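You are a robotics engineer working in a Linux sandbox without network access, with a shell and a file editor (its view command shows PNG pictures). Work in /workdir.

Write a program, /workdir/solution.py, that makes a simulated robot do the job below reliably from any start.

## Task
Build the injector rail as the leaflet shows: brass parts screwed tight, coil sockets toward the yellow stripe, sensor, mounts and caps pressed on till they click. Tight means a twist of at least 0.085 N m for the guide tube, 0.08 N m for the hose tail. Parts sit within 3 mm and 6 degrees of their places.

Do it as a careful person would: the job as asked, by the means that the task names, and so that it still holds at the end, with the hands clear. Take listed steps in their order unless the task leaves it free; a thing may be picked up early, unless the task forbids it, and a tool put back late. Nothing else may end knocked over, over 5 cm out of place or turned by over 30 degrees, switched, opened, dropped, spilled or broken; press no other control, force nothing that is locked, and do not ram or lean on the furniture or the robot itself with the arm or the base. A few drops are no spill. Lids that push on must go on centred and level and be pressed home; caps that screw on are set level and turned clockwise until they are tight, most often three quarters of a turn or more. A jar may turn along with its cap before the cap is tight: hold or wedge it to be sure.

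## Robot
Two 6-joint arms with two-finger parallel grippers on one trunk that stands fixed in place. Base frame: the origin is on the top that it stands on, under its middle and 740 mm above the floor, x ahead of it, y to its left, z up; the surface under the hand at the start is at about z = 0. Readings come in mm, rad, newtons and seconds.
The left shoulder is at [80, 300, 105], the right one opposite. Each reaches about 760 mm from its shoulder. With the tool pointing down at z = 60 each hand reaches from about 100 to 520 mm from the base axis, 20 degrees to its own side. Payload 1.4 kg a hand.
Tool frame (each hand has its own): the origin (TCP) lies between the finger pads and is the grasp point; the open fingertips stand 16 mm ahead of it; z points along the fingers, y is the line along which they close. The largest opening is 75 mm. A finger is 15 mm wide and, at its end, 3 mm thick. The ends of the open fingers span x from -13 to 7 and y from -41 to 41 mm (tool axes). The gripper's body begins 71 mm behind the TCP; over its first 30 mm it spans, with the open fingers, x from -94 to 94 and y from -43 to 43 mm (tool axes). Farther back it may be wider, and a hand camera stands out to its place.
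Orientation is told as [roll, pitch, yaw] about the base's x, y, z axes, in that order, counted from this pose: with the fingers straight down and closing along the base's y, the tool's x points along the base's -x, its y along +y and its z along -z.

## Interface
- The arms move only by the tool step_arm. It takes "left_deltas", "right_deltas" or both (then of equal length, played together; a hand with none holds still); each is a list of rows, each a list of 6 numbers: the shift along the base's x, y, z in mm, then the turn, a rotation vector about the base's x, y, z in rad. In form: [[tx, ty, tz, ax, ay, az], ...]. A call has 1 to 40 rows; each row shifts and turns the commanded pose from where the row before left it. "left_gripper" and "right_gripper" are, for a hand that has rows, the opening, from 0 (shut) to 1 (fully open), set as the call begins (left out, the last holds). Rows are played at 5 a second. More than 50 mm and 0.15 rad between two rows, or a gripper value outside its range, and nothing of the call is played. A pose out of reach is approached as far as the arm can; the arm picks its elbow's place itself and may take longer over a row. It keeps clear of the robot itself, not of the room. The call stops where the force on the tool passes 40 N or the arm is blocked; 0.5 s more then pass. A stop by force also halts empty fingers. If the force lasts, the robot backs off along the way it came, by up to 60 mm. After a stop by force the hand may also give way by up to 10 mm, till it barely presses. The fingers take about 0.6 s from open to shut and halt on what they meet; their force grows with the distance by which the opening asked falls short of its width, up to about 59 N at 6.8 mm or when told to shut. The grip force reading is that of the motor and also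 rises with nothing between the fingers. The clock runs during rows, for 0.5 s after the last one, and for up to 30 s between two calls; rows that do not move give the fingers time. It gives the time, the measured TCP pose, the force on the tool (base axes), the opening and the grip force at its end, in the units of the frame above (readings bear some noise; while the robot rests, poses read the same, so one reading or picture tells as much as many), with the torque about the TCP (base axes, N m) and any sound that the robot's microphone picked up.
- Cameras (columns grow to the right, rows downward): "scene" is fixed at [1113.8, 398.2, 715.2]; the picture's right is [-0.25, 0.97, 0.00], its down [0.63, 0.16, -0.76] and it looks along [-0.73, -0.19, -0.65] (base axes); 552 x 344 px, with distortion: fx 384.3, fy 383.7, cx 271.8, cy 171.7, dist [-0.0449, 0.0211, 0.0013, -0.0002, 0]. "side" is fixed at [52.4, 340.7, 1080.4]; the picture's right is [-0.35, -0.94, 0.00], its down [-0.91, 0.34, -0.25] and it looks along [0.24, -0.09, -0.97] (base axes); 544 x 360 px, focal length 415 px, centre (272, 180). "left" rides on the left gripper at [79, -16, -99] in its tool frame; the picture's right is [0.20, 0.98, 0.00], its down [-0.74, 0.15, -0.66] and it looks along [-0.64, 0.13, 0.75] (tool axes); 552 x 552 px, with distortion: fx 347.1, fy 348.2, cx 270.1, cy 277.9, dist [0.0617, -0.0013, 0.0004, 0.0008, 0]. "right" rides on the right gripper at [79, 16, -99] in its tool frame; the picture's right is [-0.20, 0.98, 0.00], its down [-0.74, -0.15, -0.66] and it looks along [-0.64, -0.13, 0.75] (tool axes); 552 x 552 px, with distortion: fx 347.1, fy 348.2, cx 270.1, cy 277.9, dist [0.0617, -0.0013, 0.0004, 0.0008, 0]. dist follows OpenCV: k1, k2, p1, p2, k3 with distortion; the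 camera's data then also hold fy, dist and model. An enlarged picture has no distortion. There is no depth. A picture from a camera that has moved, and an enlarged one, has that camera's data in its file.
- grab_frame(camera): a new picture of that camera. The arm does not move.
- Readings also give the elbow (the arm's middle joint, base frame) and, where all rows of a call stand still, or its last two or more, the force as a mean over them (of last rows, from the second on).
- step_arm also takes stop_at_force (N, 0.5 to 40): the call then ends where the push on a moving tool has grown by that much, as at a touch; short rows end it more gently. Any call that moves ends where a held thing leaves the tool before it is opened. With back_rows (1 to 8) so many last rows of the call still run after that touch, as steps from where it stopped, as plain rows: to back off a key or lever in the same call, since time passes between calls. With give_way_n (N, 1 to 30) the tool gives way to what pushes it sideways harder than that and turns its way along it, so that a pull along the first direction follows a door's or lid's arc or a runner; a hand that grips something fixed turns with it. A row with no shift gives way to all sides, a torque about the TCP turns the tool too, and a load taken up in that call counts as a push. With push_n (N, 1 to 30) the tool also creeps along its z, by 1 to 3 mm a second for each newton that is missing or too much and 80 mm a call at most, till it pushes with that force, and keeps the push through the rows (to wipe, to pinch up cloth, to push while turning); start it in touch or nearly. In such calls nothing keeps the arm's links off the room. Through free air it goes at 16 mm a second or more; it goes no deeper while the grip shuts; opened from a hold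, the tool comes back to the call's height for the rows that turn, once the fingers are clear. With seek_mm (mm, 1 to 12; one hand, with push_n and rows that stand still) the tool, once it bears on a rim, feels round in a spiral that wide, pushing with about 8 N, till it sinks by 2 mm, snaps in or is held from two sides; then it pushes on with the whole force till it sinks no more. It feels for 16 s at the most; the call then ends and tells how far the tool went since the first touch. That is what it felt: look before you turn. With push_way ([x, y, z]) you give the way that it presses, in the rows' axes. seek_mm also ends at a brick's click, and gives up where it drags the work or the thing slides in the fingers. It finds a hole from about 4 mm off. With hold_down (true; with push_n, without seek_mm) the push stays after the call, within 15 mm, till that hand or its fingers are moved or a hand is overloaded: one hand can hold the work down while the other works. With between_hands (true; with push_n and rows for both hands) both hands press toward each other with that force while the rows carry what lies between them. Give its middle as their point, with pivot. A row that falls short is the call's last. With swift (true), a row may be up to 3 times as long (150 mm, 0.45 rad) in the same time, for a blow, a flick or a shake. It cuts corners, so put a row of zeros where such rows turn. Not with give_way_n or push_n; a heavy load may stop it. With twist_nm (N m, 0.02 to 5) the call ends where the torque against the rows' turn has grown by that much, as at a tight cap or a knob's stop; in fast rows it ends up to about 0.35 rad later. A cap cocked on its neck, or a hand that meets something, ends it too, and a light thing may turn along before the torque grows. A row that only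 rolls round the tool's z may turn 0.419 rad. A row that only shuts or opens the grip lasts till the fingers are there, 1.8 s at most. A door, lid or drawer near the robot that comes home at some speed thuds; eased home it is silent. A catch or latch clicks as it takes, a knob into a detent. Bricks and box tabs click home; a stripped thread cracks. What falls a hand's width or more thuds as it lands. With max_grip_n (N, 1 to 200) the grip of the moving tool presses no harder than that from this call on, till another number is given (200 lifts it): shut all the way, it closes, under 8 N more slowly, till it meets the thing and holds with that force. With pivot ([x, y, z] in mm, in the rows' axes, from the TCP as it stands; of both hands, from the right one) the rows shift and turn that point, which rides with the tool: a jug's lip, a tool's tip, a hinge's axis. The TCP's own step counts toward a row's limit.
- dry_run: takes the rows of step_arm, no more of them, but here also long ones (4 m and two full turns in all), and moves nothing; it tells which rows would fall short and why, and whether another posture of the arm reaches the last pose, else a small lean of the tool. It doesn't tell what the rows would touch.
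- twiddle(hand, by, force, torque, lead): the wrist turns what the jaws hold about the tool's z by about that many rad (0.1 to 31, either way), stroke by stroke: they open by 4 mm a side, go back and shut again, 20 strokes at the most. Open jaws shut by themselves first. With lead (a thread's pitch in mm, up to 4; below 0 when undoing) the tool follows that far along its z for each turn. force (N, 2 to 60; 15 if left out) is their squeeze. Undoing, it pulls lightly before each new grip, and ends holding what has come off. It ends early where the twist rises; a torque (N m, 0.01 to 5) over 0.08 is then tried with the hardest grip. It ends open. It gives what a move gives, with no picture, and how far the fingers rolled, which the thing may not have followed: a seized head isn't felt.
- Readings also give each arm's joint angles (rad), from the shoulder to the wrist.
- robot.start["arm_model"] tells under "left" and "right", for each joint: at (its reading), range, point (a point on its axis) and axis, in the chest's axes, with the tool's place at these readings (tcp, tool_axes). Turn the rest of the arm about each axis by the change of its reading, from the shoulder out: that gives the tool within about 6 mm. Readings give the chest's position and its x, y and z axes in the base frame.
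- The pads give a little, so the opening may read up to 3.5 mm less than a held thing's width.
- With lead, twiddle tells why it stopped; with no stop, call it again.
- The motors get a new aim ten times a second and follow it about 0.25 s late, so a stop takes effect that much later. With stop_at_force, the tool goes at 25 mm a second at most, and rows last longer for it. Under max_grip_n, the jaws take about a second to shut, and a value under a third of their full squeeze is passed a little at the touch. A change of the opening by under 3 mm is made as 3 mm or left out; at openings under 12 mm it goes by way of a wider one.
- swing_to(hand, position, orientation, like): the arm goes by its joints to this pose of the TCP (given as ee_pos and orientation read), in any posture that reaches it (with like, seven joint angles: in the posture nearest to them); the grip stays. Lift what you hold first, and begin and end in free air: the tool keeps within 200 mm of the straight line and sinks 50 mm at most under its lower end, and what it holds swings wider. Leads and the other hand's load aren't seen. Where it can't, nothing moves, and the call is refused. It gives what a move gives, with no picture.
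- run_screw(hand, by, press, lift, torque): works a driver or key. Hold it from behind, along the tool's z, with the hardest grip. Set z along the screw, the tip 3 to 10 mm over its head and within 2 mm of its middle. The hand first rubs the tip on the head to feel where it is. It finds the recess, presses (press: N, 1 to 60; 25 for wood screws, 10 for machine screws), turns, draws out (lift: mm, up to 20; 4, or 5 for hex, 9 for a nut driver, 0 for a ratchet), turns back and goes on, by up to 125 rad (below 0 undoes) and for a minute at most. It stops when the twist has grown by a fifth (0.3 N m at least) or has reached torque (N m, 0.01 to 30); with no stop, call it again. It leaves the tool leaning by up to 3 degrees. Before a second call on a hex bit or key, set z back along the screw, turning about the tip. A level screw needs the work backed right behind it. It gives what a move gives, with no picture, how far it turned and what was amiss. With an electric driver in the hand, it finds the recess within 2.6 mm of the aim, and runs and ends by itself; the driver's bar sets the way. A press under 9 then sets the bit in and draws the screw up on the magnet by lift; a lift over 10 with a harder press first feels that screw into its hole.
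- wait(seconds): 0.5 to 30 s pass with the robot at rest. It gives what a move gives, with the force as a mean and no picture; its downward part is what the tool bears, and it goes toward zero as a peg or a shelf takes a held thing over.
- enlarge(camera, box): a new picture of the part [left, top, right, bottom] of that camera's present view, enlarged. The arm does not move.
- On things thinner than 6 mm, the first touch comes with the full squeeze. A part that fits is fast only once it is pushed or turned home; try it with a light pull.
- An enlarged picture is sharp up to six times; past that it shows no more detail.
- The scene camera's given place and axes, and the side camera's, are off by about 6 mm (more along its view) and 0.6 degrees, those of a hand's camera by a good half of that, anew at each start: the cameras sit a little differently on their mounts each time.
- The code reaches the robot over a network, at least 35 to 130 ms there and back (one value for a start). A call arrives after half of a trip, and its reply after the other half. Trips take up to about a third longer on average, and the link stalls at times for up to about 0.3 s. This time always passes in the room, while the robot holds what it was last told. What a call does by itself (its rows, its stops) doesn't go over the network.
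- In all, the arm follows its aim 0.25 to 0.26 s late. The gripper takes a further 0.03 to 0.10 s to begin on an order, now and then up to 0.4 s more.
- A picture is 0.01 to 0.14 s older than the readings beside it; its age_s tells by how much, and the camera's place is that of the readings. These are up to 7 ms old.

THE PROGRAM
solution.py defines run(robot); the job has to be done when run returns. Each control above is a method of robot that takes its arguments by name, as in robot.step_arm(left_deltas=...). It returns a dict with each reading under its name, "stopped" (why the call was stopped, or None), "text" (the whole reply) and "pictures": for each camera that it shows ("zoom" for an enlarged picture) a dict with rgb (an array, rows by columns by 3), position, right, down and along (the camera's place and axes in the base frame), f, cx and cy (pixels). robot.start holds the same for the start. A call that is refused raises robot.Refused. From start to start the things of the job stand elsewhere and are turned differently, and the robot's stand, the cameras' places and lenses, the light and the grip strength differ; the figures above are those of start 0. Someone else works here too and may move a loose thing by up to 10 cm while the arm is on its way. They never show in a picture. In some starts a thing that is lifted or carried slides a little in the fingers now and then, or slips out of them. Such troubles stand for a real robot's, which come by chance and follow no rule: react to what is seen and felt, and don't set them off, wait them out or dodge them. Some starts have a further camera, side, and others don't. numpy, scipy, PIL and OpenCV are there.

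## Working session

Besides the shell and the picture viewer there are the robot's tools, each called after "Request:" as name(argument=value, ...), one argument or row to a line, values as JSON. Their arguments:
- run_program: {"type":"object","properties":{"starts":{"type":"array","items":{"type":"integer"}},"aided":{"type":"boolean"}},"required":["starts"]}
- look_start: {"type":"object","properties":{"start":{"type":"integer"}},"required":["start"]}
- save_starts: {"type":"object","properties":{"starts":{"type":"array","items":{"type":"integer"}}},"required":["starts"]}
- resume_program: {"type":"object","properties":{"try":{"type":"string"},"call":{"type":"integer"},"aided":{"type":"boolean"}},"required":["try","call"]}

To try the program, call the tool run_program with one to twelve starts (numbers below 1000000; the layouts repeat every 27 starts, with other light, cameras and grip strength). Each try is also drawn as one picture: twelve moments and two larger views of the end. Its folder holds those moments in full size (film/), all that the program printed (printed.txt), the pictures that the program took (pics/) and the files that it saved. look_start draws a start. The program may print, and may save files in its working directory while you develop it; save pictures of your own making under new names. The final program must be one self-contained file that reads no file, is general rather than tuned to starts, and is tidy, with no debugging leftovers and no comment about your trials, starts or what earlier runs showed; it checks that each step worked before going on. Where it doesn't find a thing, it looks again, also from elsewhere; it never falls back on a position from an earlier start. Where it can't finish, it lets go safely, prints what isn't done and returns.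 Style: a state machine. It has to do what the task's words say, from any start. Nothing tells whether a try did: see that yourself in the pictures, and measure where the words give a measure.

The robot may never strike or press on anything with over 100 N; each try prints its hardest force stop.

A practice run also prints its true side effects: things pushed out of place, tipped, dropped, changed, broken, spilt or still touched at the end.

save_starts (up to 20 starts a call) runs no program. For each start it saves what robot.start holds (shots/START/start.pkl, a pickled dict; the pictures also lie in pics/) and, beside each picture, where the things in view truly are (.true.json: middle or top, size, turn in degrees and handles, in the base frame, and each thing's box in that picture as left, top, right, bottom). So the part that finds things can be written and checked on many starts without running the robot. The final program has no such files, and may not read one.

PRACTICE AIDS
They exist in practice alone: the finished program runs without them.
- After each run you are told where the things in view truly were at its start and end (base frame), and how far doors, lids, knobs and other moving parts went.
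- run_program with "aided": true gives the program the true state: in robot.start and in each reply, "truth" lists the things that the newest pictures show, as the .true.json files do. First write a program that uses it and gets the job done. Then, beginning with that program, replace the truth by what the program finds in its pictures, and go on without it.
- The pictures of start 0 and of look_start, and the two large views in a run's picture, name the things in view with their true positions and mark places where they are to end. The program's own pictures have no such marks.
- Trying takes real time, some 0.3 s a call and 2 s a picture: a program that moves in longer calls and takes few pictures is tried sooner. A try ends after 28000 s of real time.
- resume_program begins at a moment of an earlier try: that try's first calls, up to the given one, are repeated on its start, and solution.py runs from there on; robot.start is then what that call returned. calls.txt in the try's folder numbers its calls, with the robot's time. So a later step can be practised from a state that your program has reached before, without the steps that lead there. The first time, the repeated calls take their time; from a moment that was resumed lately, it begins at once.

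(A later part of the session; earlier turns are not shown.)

```bash
cd /workdir && ls runs/012_start9 | head -8 && cut -c1-420 runs/012_start9/log.txt | head -150
```

```text
calls.txt
film
film.png
log.txt
pics
printed.txt
shot_000_62_inspect.jpg
shot_001_69_loose.jpg
   0.0 START #0 
  27.9   look no rail
  30.9   look ok sup 0.92 len 290 sur 1.8
  33.7   look no rail
  36.2   look ok sup 0.77 len 314 sur 1.8
  39.5   look ok sup 0.66 len 265 sur 1.8
  44.3   look ok sup 0.89 len 228 sur 1.7
  47.0   look ok sup 0.76 len 316 sur 2.2
  49.3   look ok sup 0.83 len 213 sur 1.2
  52.1   look ok sup 0.86 len 278 sur 1.1
  52.1   parts gui/l(202,99)88 gui/l(30,300)87 gui/l(122,166)84 hos/l(-142,-45)81 gui/l(-125,100)80 mou/l(-86,-154)88 mou/l(135,-281)80 sen/l(61,-221)73 coi/u(82,410)81 coi/u(-34,277)69 coi/u(185,-109)82 coi/u(94,-9)48 cap/u(-83,-402)81 cap/u(-110,38)86 cap/u(200,-175)78 cap/u(94,-112)80 plu/u(109,152)35 plu/u(199,80)38 plu/l(-105,107)42 plu/l(52,301)33 plu/u(96,-363)47 plu/u(-82,-486)35 plu/u(-231,-298)42 plu/l(-400
  52.1 FIND #37 plunger -21
  62.8   look no rail
  62.8 PLAN #39 
  62.8   plan plunger upright [-234.  -297.7   12.9] score 0.56 left cost 2.8 tilt -0 skew 0 sq True open 30 -> slot
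  62.8 PICK #39 
  69.0   loose plunger upright sup 0.90 d[ 4.2  0.1 -1.3] z-1.3 dyaw -8
  70.0   settle 2.1
  72.2   settle 0.9
  74.7   held ['0.86', '0.87'] w10.2 was p[ 0.1 -0.  30.1] ax[  0.    0.  -57.3] now p[-0.6 -0.3 30.3] ax[ -0.7   0.1 -57.3]
  74.7 ALIGN #47 
  79.1   look ok sup 0.85 len 407 sur 2.6
  79.1   held ['0.81', '0.81'] w10.2 was p[-0.6 -0.3 30.3] ax[ -0.7   0.1 -57.3] now p[-0.5 -0.2 30.2] ax[ -1.6  -0.1 -57.3]
  82.5   settle 0.9
  82.5   foot [-0.1  0.2 10. ] ax [0. 0.]
  82.5 INSERT #54 
 100.6   #55 step_arm {'push_n': 6, 'seek_mm': 4} F [ 0.1 -1.1  9.4] M [ 2. -5.  6.] w 10.2 | left joints allow a turn about the tool's z of: [2.094, -2.094] the left tool went since the first touch: [0.4, -0.3, 0.0]
 100.6   foot [ 1.3  0.3 -0.8] ax [-0.4 -0.7]
 100.6 LET_GO #55 
 103.5 CHECK #57 plunger -21
 103.5   look ok sup 0.85 len 387 sur 1.9
 103.5   seated plunger p[ 0.1 -0.1  1.6] ax[ 0.1 -0.5 57.3] yaw 0 sup 0.51
 103.5 FIND #58 plunger 21
 106.9   look no rail
 106.9 PLAN #60 
 106.9   plan plunger upright [-182.6 -332.9   12.9] score 0.61 left cost 2.8 tilt -0 skew 0 sq True open 30 -> slot
 106.9 PICK #60 
 111.2   loose plunger upright sup 0.92 d[ 1.5 -1.6 -0.8] z-0.8 dyaw 17
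 113.5   settle 2.4
 115.6   settle 0.5
 118.1   held ['0.88', '0.87'] w10.2 was p[-0.4  0.  30.3] ax[ -0.1  -0.  -57.3] now p[-1.9 -0.  30.4] ax[ -0.7  -0.  -57.3]
 118.1 ALIGN #70 
 123.3   look ok sup 0.78 len 304 sur 2.2
 123.3   held ['0.74', '0.73'] w10.6 was p[-1.9 -0.  30.4] ax[ -0.7  -0.  -57.3] now p[-2.  -0.  30.5] ax[ -0.9   0.1 -57.3]
 128.1   settle 1.2
 128.1   foot [0.4 0.5 9.9] ax [ 0.1 -0.1]
 128.1 INSERT #79 
 146.7   #80 step_arm {'push_n': 6, 'seek_mm': 4} F [-4.3 -2.1  6.4] M [ 3.  3. -5.] w 10.6 | left joints allow a turn about the tool's z of: [2.094, -2.094] the left tool went since the first touch: [0.3, -0.2, 0.0]
 146.7   foot [ 2.1  0.2 -1. ] ax [-0.3 -0.4]
 146.7 LET_GO #80 
 149.4 CHECK #82 plunger 21
 149.4   look ok sup 0.79 len 288 sur 0.7
 149.4   seated plunger p[ 0.1 -0.   1.5] ax[-0.2 -0.4 57.3] yaw -0 sup 0.86
 149.4 FIND #83 guide tube -21
 152.9   look no rail
 152.9 FIND #85 guide tube -21
 157.0   look ok sup 0.72 len 134 sur 2.0
 157.0 PLAN #87 
 157.0   plan guide tube lying [-131.   100.8   10.3] score 0.93 left cost 15.4 tilt -53 skew 0 sq True open 35 -> ('upright', array([-120.,  200.,   24.]))
 157.0 PICK #87 
 162.6   loose guide tube lying sup 0.80 d[ 2.2 -0.4 -0.1] z-0.1 dyaw 4
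 165.1   settle 2.9
 167.9   settle 0.9
 170.4   held ['0.96', '0.96'] w16.0 was p[-23.6  -0.   29.1] ax[ 46.    0.  -34.2] now p[-23.7  -0.1  29.4] ax[ 45.6  -0.2 -34.6]
 170.4 SET_DOWN #98 
 178.8   settle 0.7
 181.3 FIND #103 guide tube -21
 183.6   look no rail
 183.6 PLAN #105 
 183.6   plan guide tube upright [-120.1  201.8   24. ] score 0.84 left cost 2.5 tilt -0 skew 0 sq True open 35 -> slot
 183.6 PICK #105 
 190.9   loose guide tube upright sup 0.86 d[ 1.8 -1.8 -0.4] z-0.4 dyaw -9
 191.7   settle 3.2
 193.8   settle 0.9
 196.3   held ['0.64', '0.89'] w16.0 was p[-0.  -0.  38.8] ax[ -0.1   0.  -57.3] now p[-0.1 -0.1 37.9] ax[ -0.3  -0.3 -57.3]
 196.3 ALIGN #113 
 200.0   look ok sup 0.83 len 365 sur 1.4
 200.0   held ['0.99', '0.99'] w16.0 was p[-0.1 -0.1 37.9] ax[ -0.3  -0.3 -57.3] now p[-0.2  0.1 37.9] ax[ -0.1  -0.5 -57.3]
 201.6   settle 0.8
 201.6   foot [ 0.1  0.4 28.5] ax [0.2 0.2]
 201.6 INSERT #118 
 220.6   #119 step_arm {'push_n': 6, 'seek_mm': 4} F [-5.9 -1.8  4.9] M [10.  1. -1.] w 16.0 | left joints allow a turn about the tool's z of: [2.269, -2.094] the left tool went since the first touch: [0.1, 0.0, -1.0]
 220.6   foot [1.1 0.  2.7] ax [ 0.1 -0.2]
 220.6 SCREW #119 
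 290.5   #120 twiddle {'by': 6.3, 'torque': 0.12} F [ 0.3 -1.  -0.5] M [-1.  4.  1.] w 0.0 | fingers rolled: 1.937 strokes: 3 stopped: the grip shut on nothing
 290.5   z [ -5.4 -14.4  -5.3] q5 -2.06
 292.6   #121 twiddle {'by': 6.3, 'torque': 0.12} F [ 0.1 -0.3  0.2] M [ 2. -1.  0.] w 0.0 | fingers rolled: 0.0 strokes: 0 stopped: the jaws are shut, and hold nothing
 292.6   z [ -5.4 -14.4  -5.3] q5 -2.06
 294.6   #122 twiddle {'by': 6.3, 'torque': 0.12} F [ 0.2 -0.4  0.1] M [-1.  3.  0.] w 0.0 | fingers rolled: 0.0 strokes: 0 stopped: the jaws are shut, and hold nothing
 294.6   z [ -5.4 -14.4  -5.3] q5 -2.06
 294.6   foot [ -5.4 -14.4  -5.3] ax [0.2 0.6]
 294.6 LET_GO #122 
 297.5 CHECK #124 guide tube -21
 297.5   look ok sup 0.77 len 190 sur 2.6
 297.5   seated guide tube p[0.2 0.6 4.5] ax[-0.4 -0.2 57.3] yaw 41 sup 0.98
 297.5 FIND #125 mount -104
 301.3   look ok sup 0.88 len 172 sur 1.7
 301.3 PLAN #127 
 301.3   plan mount lying [ -87.6 -156.8   10. ] score 0.91 left cost 22.5 tilt 60 skew 0 sq True open 38 -> ('upright', array([-140. ,  140. ,   12.5]))
 301.3 PICK #127 
 306.0   loose mount lying sup 0.79 d[ 0.4  1.4 -0.5] z-0.5 dyaw 3
 306.8   settle 1.1
 308.9   settle 0.5
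 311.4   held ['0.93', '0.92'] w18.9 was p[ 8.8  0.  15.3] ax[-49.5  -0.  -28.8] now p[ 8.9  0.1 15.3] ax[-49.8   0.4 -28.3]
 311.4 SET_DOWN #135 
 319.7   settle 0.7
 322.2 FIND #140 mount -104
 324.7   look ok sup 0.96 len 74 sur 0.9
 324.7 PLAN #142 
 324.7   plan mount upright [-139.7  140.9   12.5] score 0.80 left cost 3.0 tilt -0 skew 0 sq True open 38 -> slot
 324.7 PICK #142 
 328.8   loose mount upright sup 0.96 d[ 0.5 -1.5 -0.1] z-0.1 dyaw -15
 330.4   settle 1.8
 332.5   settle 1.0
 335.0   held ['0.75', '0.76'] w18.6 was p[ 0.2  0.  21.1] ax[ -0.1  -0.  -57.3] now p[-0.3  0.3 22.1] ax[ -0.7  -0.4 -57.3]
 335.0 ALIGN #151 
 338.8   look ok sup 0.86 len 194 sur 1.0
 338.8   held ['0.73', '0.73'] w18.6 was p[-0.3  0.3 22.1] ax[ -0.7  -0.4 -57.3] now p[-0.4  0.3 22.2] ax[ -0.5  -0.2 -57.3]
 343.5   settle 1.4
 343.5   foot [-0.4 -0.4 10.6] ax [0.4 0.1]
 343.5 INSERT #160 
 351.6   #161 step_arm {'push_n': 25, 'seek_mm': 4} F [ 0.3 -0.3 -1.1] M [ 2.  9. -2.] w 18.6 | left joints allow a turn about the tool's z of: [2.094, -2.269] the left tool went since the first touch: [0.1, 0.0, -1.1] heard: snap stopped in row 3 (left hand): it sank and bears again, or is held from two sides; the commanded pose is now the measured one
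 351.6   foot [ 1.1  0.  -0.8] ax [ 1.3 -0.1]
 351.6 LET_GO #161 
 354.5 CHECK #163 mount -104
 354.5   look ok sup 0.90 len 247 sur 1.2
 354.5   seated mount p[-0.2 -0.1  2. ] ax[-0.8 -0.1 57.3] yaw 1 sup 0.94
 354.5 FIND #164 sensor -104
 356.6   look no rail
 356.6 PLAN #166 
 356.6   plan sensor lying [  62.2 -222.     9. ] score 0.73 left cost 11.2 tilt 90 skew 0 sq True open 36 -> ('lying', array([-140.,  140.,    9.]))
 356.6 PICK #166 
 361.4   loose sensor lying sup 0.83 d[ 0.8 -0.6 -1.7] z-1.7 dyaw 4
 363.1   settle 1.0
 365.2   settle 0.6
 367.7   held ['0.87', '0.87'] w16.6 was p[22.5 -0.   9.7] ax[-57.3   0.    0.2] now p[23.   0.2  9.4] ax[-57.3   0.    0.7]
 367.7 SET_DOWN #175 
 378.7   settle 1.5
 381.2 FIND #180 sensor -104
 383.5   look no rail
 383.5 PLAN #182 
 383.5   plan sensor lying [-136.1  138.8    9. ] score 0.81 left cost 5.9 tilt -60 skew 0 sq True open 36 -> slot
 383.5 PICK #182 
 390.4   loose sensor lying sup 0.71 d[ 1.1 -2.4 -0.3] z-0.3 dyaw 6
 391.5   settle 1.5
 392.9   settle 1.5
 395.4   held ['0.70', '0.45'] w16.3 was p[-19.4   0.   23.7] ax[ 49.7  -0.  -28.5] now p[-19.9   0.2  23.3] ax[ 49.7  -0.  -28.6]
 395.4 ALIGN #189 
 402.8   look ok sup 0.75 len 276 sur 2.1
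 402.8   held ['0.62', '0.52'] w16.3 was p[-19.9   0.2  23.3] ax[ 49.7  -0.  -28.6] now p[-20.    0.2  23.9] ax[ 49.6  -0.2 -28.7]
```

```bash
cd /workdir && wc -l src/*.py dev/*.py && cat src/a_geo.py src/b_models.py src/b_parts.py
```

```text
   167 src/a_geo.py
    96 src/b_models.py
    72 src/b_parts.py
   225 src/c_vision.py
   184 src/d_calib.py
   188 src/d_find.py
   139 src/e_room.py
   127 src/f_arm.py
   110 src/g_bench.py
   205 src/h_plan.py
   149 src/i_eyes.py
   186 src/j_job.py
    24 dev/L.py
    22 dev/cal3.py
    18 dev/det1.py
    27 dev/det2.py
    22 dev/dims.py
    45 dev/dims2.py
    18 dev/dims3.py
    11 dev/err2.py
    29 dev/err3.py
    37 dev/errfit.py
    23 dev/errmodel.py
    29 dev/exp_cal.py
    55 dev/exp_cal2.py
    44 dev/exp_env.py
    26 dev/exp_fric.py
    22 dev/exp_survey.py
    82 dev/hooks.py
    58 dev/kin0.py
    24 dev/leaf.py
    31 dev/plan1.py
    12 dev/plot_fric.py
   115 dev/railfit.py
    15 dev/stats.py
    27 dev/stats2.py
    31 dev/vis0.py
     9 dev/x1.py
  2704 total
import itertools
import math

import cv2
import numpy as np
from scipy.spatial import ConvexHull

DEG = math.pi / 180
UP = np.array([0.0, 0.0, 1.0])
HANDS = ("left", "right")


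# ------------------------------------------------------------------ geometry

def rx(a):
    c, s = math.cos(a), math.sin(a)
    return np.array([[1, 0, 0], [0, c, -s], [0, s, c]])


def ry(a):
    c, s = math.cos(a), math.sin(a)
    return np.array([[c, 0, s], [0, 1, 0], [-s, 0, c]])


def rz(a):
    c, s = math.cos(a), math.sin(a)
    return np.array([[c, -s, 0], [s, c, 0], [0, 0, 1]])


def turn(vector):
    return cv2.Rodrigues(np.asarray(vector, float))[0]


def turn_vector(R):
    axis = np.array([R[2, 1] - R[1, 2], R[0, 2] - R[2, 0], R[1, 0] - R[0, 1]]) / 2
    sine, cosine = math.sqrt(axis @ axis), (R[0, 0] + R[1, 1] + R[2, 2] - 1) / 2
    if sine < 1e-4:
        return axis if cosine > 0 else cv2.Rodrigues(np.ascontiguousarray(R))[0].ravel()
    return axis * math.atan2(sine, cosine) / sine


def pose(R=None, p=(0, 0, 0)):
    T = np.eye(4)
    T[:3, 3] = p
    if R is not None:
        T[:3, :3] = R
    return T


def shift(x=0.0, y=0.0, z=0.0):
    return pose(p=(x, y, z))


def flat(x, y, yaw):
    return pose(rz(yaw), (x, y, 0))


def heading(T):
    return math.atan2(T[1, 0], T[0, 0])


def inv(T):
    return pose(T[:3, :3].T, -T[:3, :3].T @ T[:3, 3])


def apply(T, points):
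    return np.asarray(points, float) @ T[:3, :3].T + T[:3, 3]


def small(d):
    """The pose that shifts by d[:3] and turns by d[3:]."""
    return pose(turn(d[3:]), d[:3])


def gap(A, B):
    """The six numbers d with A @ small(d) = B."""
    D = inv(A) @ B
    return np.concatenate([D[:3, 3], turn_vector(D[:3, :3])])


def adjoint(T):
    """Carries a small motion in the frame T over to the frame that T is given in."""
    A = np.zeros((6, 6))
    A[:3, :3] = A[3:, 3:] = T[:3, :3]
    A[:3, 3:] = np.cross(T[:3, 3], T[:3, :3].T).T
    return A


def spread(mm, degrees):
    """The covariance of a pose from its standard deviations."""
    return np.diag(np.concatenate([np.ones(3) * mm, np.ones(3) * degrees * DEG]) ** 2)


def norm(v):
    return float(np.linalg.norm(v))


def angle(a, b):
    return math.acos(np.clip(np.dot(a, b) / norm(a) / norm(b), -1, 1))


def wrap(a):
    return (a + math.pi) % (2 * math.pi) - math.pi


# ---------------------------------------------------------------- kinematics

DOWN = np.diag([-1.0, 1.0, -1.0])
SIDE = {"left": 1, "right": -1}
UPPER_ARM, FOREARM, FOREARM_BEND, WRIST_LINK = 264.0, 252.24, 0.2402, 74.0
WRIST_TO_TCP = np.array([44.0, 0.0, 166.3])
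JOINT_LOW = np.array([-2.58, -1.536, 0.035, -1.536, -1.536, -2.059])
JOINT_HIGH = np.array([2.58, 2.059, 3.054, 1.536, 1.536, 2.059])


def arm_base(hand):
    return np.array([60.0, 300.0 * SIDE[hand], 105.0])


def skeleton(q, hand):
    """Shoulder, elbow, wrist pitch and wrist yaw joints, and the tool's pose."""
    c, s = math.cos(q[0]), math.sin(q[0])
    pitch = q[1] + q[2] + q[3]
    r, z, joints = 20.0, 105.0, []
    for length, a in ((0, 0), (UPPER_ARM, q[1]), (FOREARM, q[1] + q[2] - FOREARM_BEND), (WRIST_LINK, pitch)):
        r, z = r + length * math.sin(a), z + length * math.cos(a)
        joints.append((60 + r * c, 300 * SIDE[hand] + r * s, z))
    R = rz(q[0]) @ ry(pitch) @ rx(-q[4]) @ rz(-q[5])
    return joints, pose(R, R @ WRIST_TO_TCP + joints[3])


def forward(q, hand):
    return skeleton(q, hand)[1]


def inverse(T, hand):
    """The joint angles for a tool pose, elbow up, or None beyond the arm's length."""
    R = T[:3, :3]
    wrist = T[:3, 3] - R @ WRIST_TO_TCP - arm_base(hand)
    swing = math.atan2(wrist[1], wrist[0])
    A = rz(-swing) @ R
    yaw = math.asin(min(1.0, max(-1.0, A[1, 2])))
    pitch = math.atan2(A[0, 2], A[2, 2]) % (2 * math.pi)
    B = (ry(pitch) @ rx(-yaw)).T @ A
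    r = math.hypot(wrist[0], wrist[1]) - 20 - WRIST_LINK * math.sin(pitch)
    z = wrist[2] - WRIST_LINK * math.cos(pitch)
    c = (r * r + z * z - UPPER_ARM ** 2 - FOREARM ** 2) / (2 * UPPER_ARM * FOREARM)
    if abs(c) > 1:
        return None
    bend = math.acos(c)
    shoulder = math.atan2(r, z) - math.atan2(FOREARM * math.sin(bend), UPPER_ARM + FOREARM * c)
    elbow = bend + FOREARM_BEND
    return np.array([swing, shoulder, elbow, pitch - shoulder - elbow, yaw, -math.atan2(B[1, 0], B[0, 0])])


def joint_room(q):
    """How far the joint nearest to its end still is from it."""
    if q is None:
        return -1.0
    return min((q - JOINT_LOW).min(), (JOINT_HIGH - q).min(), q[2] - FOREARM_BEND - 0.1)


def read_pose(reading, hand):
    roll, pitch, yaw = reading[hand + "_orientation"]
    return pose(rz(yaw) @ ry(pitch) @ rx(roll) @ DOWN, reading[hand + "_ee_pos"])


# -------------------------------------------------------------------- models

class Model:
    """A rigid thing made of convex solids, each given as (paint, corner points)."""

    def __init__(self, solids, spacing=2.0):
        self.paints = np.array([paint for paint, _ in solids])
        self.corners = [np.array(points, float) for _, points in solids]
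        self.points = np.concatenate(self.corners)
        self.centres = np.array([(p.min(0) + p.max(0)) / 2 for p in self.corners])
        self.radii = np.array([np.linalg.norm(p - c, axis=1).max() for p, c in zip(self.corners, self.centres)])
        planes, samples = [], []
        for k, points in enumerate(self.corners):
            hull = ConvexHull(points)
            planes.append(np.unique(hull.equations.round(5), axis=0))
            for face, others in enumerate(hull.neighbors):
                for j, other in enumerate(others):
                    one, two = hull.equations[face], hull.equations[other]
                    if other > face and one[:3] @ two[:3] < 0.9999:
                        a, b = points[np.delete(hull.simplices[face], j)]
                        n = max(1, round(norm(b - a) / spacing))
                        rest = np.concatenate([(b - a) / norm(b - a), one, two, [k, norm(b - a) / n]])
                        samples += [np.concatenate([a + (b - a) * (i + 0.5) / n, rest]) for i in range(n)]
        most = max(map(len, planes))
        self.planes = np.array([np.concatenate([p, p[[0] * (most - len(p))]]) for p in planes])
        self.samples = np.array(samples)

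    def outline(self, eye):
        """Points on the solids' outlines as seen from eye: place, tangent, outward way, solid, length."""
        s, eye = self.samples, np.append(eye, 1)
        s = s[(s[:, 6:10] @ eye > 0) != (s[:, 10:14] @ eye > 0)]
        return s[:, :3], s[:, 3:6], s[:, 6:9] + s[:, 10:13], s[:, 14].astype(int), s[:, 15]

    def hit(self, eye, rays):
        """For rays of unit length: the distance to the first solid met, and which that is."""
        to = self.centres - eye
        along = rays @ to.T
        ray, solid = np.nonzero((to * to).sum(1) - along ** 2 < self.radii ** 2)
        slope = np.einsum("nfk,nk->nf", self.planes[solid, :, :3], rays[ray])
        t = -(self.planes @ np.append(eye, 1))[solid] / np.where(np.abs(slope) < 1e-9, 1e-9, slope)
        enter = np.where(slope <= -1e-9, t, -np.inf).max(1, initial=-np.inf)
        leave = np.where(slope > -1e-9, t, np.inf).min(1, initial=np.inf)
        met = (enter < leave) & (enter > 0)
        table = np.full(along.shape, np.inf)
        table[ray[met], solid[met]] = enter[met]
        return table.min(1), table.argmin(1)


def box(paint, x, y, z):
    return paint, list(itertools.product(x, y, z))


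def lathe(paint, profile, x=0.0, y=0.0, sides=32):
    """A solid about an upright axis, from (height, radius) pairs."""
    around = np.arange(sides) * 2 * math.pi / sides
    return paint, [(x + r * math.cos(a), y + r * math.sin(a), z) for z, r in profile for a in around]


def rod(paint, r, z0, z1, x=0.0, y=0.0, sides=32):
    return lathe(paint, [(z0, r), (z1, r)], x, y, sides)


def hole(paint, r, z, x=0.0, y=0.0):
    return rod(paint, r, z - 0.05, z + 0.05, x, y)


SEAT_X, SEAT_YS, END_Y, PEG_X = 10.5, (-63.0, -21.0, 21.0, 63.0), 104.0, -30.0
RAIL = Model(
    [box("blue", (-49.3, 49.3), (-149.4, 149.4), (0, 12)),
     box("yellow", (-47.7, -35.5), (-85.1, 85.1), (11.9, 12.1)),
     box("steel", (-9.2, 30.2), (-120.5, 120.5), (12, 36.8)),
     rod("steel", 8, 36.8, 44.8, SEAT_X, END_Y), hole("black", 4.3, 44.8, SEAT_X, END_Y),
     rod("steel", 10.3, 36.8, 49.6, SEAT_X, -END_Y), hole("black", 4.3, 49.6, SEAT_X, -END_Y)]
    + [box("steel", (-42.1, -9.2), (y - 12.5, y + 12.5), (12, 24.6)) for y in (-END_Y, END_Y)]
    + [rod("steel", 8.5, 36.8, 44.9, SEAT_X, y) for y in SEAT_YS]
    + [hole("black", 6.5, 44.9, SEAT_X, y) for y in SEAT_YS]
    + [rod("steel", 3, 24.6, 33.5, PEG_X, y, sides=12) for y in (-END_Y, END_Y)]
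    + [box("unsure", (-1, 22), (s * 120.5, s * 137), (12, 29)) for s in (1, -1)]
    + [box("unsure", (-33, -9), (y - 4, y + 4), (18, 26)) for y in SEAT_YS], spacing=5.0)

RINGS = [(-40.0, -280.0 + 38.5 * i) for i in range(-2, 3)]
HOLDER = Model([box("unsure", (-55, -25), (-385, -175), (0, 4))] + [rod("unsure", 11, 4, 12, x, y, 12) for x, y in RINGS])
LEAFLET = Model([("unsure", [(x, y, z) for y in (-215, 215) for x, z in ((0, 0), (145, 262), (195, 0))])], spacing=500)

FINGER = [("black", [(x, y, z) for z, back, thick in part for x in (back, 4.8) for y in (0, thick)])
          for part in ([(16, -4.8, 2.5), (-12, -30, 6)], [(-12, -30, 6), (-49, -64, 20.5), (-57, -64, 20.5)])]
FINGER += [box("black", (-88, -50), (0, 21), (-57, -42)), box("black", (-93, 5), (-30, 22), (-66, -54))]
PALM = [box("black", (-93, 5), (-48, 48), (-80, -57)), rod("black", 30, -170, -78, -44, sides=12)]


def hand_solids(width):
    """The corner points of the hand's solids in the tool frame."""
    fingers = [(np.array(p) + [0, width / 2, 0]) * [1, s, 1] for s in (1, -1) for _, p in FINGER]
    return fingers + [np.array(p, float) for _, p in PALM]


def nut(z0, z1):
    """The brass parts' hexagon, with a flat toward +x."""
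    paint, points = rod("brass", 13.3, z0, z1, sides=6)
    return paint, np.array(points) @ rz(30 * DEG).T


TILTS = {"upright": 0, "lying": 90, "inverted": 180}


class Kind:
    """A sort of part. Its frame has the origin in its foot and z along its axis.

    radius and grips: the radius and the heights at which the fingers take it;
    stances: how it can rest, with the tilt of its axis.
    """

    def __init__(self, name, paint, solids, radius, grips, stances):
        self.name, self.paint, self.model = name, paint, Model(solids)
        self.radius, self.grips = radius, grips
        self.length = self.model.points[:, 2].max()
        self.stances = {}
        for stance, tilt in stances.items():
            T = pose(ry(tilt * DEG)) @ shift(z=-self.length / 2)
            self.stances[stance] = shift(z=-apply(T, self.model.points)[:, 2].min()) @ T


PLUNGER = Kind("plunger", "steel",
               [lathe("steel", [(2.4, 6), (25, 6), (25.8, 5.2)]), rod("red", 5.9, 0, 2.4), hole("shine", 5.2, 25.8)],
               6, (19, 22), {"upright": 0, "lying": 90, "inverted": 180})
TUBE = Kind("guide tube", "brass",
            [nut(0, 11.8), lathe("brass", [(11.8, 8.5), (38.8, 8.5), (40.2, 7.1)]),
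             lathe("brass", [(40.2, 3.5), (47.2, 3.5), (48, 2.7)])],
            8.5, (30, 33), {"lying": 97.3, "upright": 0})
TAIL = Kind("hose tail", "brass", [nut(0, 12), lathe("brass", [(12, 6), (36, 6), (40, 4.5)])],
            6, (28, 31), {"lying": 102, "upright": 0})
SENSOR = Kind("sensor", "green",
              [lathe("brass", [(0, 3.3), (0.7, 4), (10.8, 4)]), rod("green", 9, 10.8, 29.3),
               rod("black", 6.5, 29.3, 37)],
              9, (22,), {"lying": 90, "inverted": 180})
MOUNT = Kind("mount", "blue",
             [lathe("blue", [(0, 10), (14, 10), (15, 9)]), rod("steel", 8.9, 15, 15.8), rod("steel", 2.4, 15.8, 25)],
             10, (11, 14), {"lying": 90, "upright": 0})
COIL = Kind("coil", "orange",
            [rod("steel", 15, 0, 1.6), rod("orange", 14.9, 1.6, 25.2), rod("steel", 15, 25.2, 26.8),
             hole("orange", 8.7, 26.8), box("black", (12, 27), (-7.8, 7.8), (10.2, 23))],
            15, (20, 23), {"upright": 0})
CAP = Kind("cap", "black", [lathe("black", [(0, 11.5), (14, 11.5), (15, 10.5)])],
           11.5, (11.5, 14), {"upright": 0, "lying": 90})
KINDS = (PLUNGER, TUBE, TAIL, SENSOR, MOUNT, COIL, CAP)


class Slot:
    """A part's place on the rail: the height of its foot when home, and when it first meets its seat."""

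    def __init__(self, kind, x, y, home, entry, fastening=None, needs=None):
        self.kind, self.entry, self.fastening, self.needs = kind, entry, fastening, needs
        self.pose = pose(rz(math.pi), (x, y, home))
        self.filled = self.done = False
        self.failures = 0


def assembly():
    """The slots, in the leaflet's order."""
    plungers = [Slot(PLUNGER, SEAT_X, y, 37.0, 44.9) for y in SEAT_YS]
    tubes = [Slot(TUBE, SEAT_X, y, 36.8, 63.0, "screw", under) for y, under in zip(SEAT_YS, plungers)]
    fittings = [Slot(MOUNT, PEG_X, y, 24.6, 33.5, "press") for y in (-END_Y, END_Y)]
    fittings += [Slot(SENSOR, SEAT_X, -END_Y, 38.8, 49.6, "press"), Slot(TAIL, SEAT_X, END_Y, 36.8, 44.8, "screw")]
    coils = [Slot(COIL, SEAT_X, y, 48.6, 84.8, None, under) for y, under in zip(SEAT_YS, tubes)]
    caps = [Slot(CAP, SEAT_X, y, 77.0, 84.8, "press", under) for y, under in zip(SEAT_YS, coils)]
    return plungers + tubes + fittings + coils + caps
```

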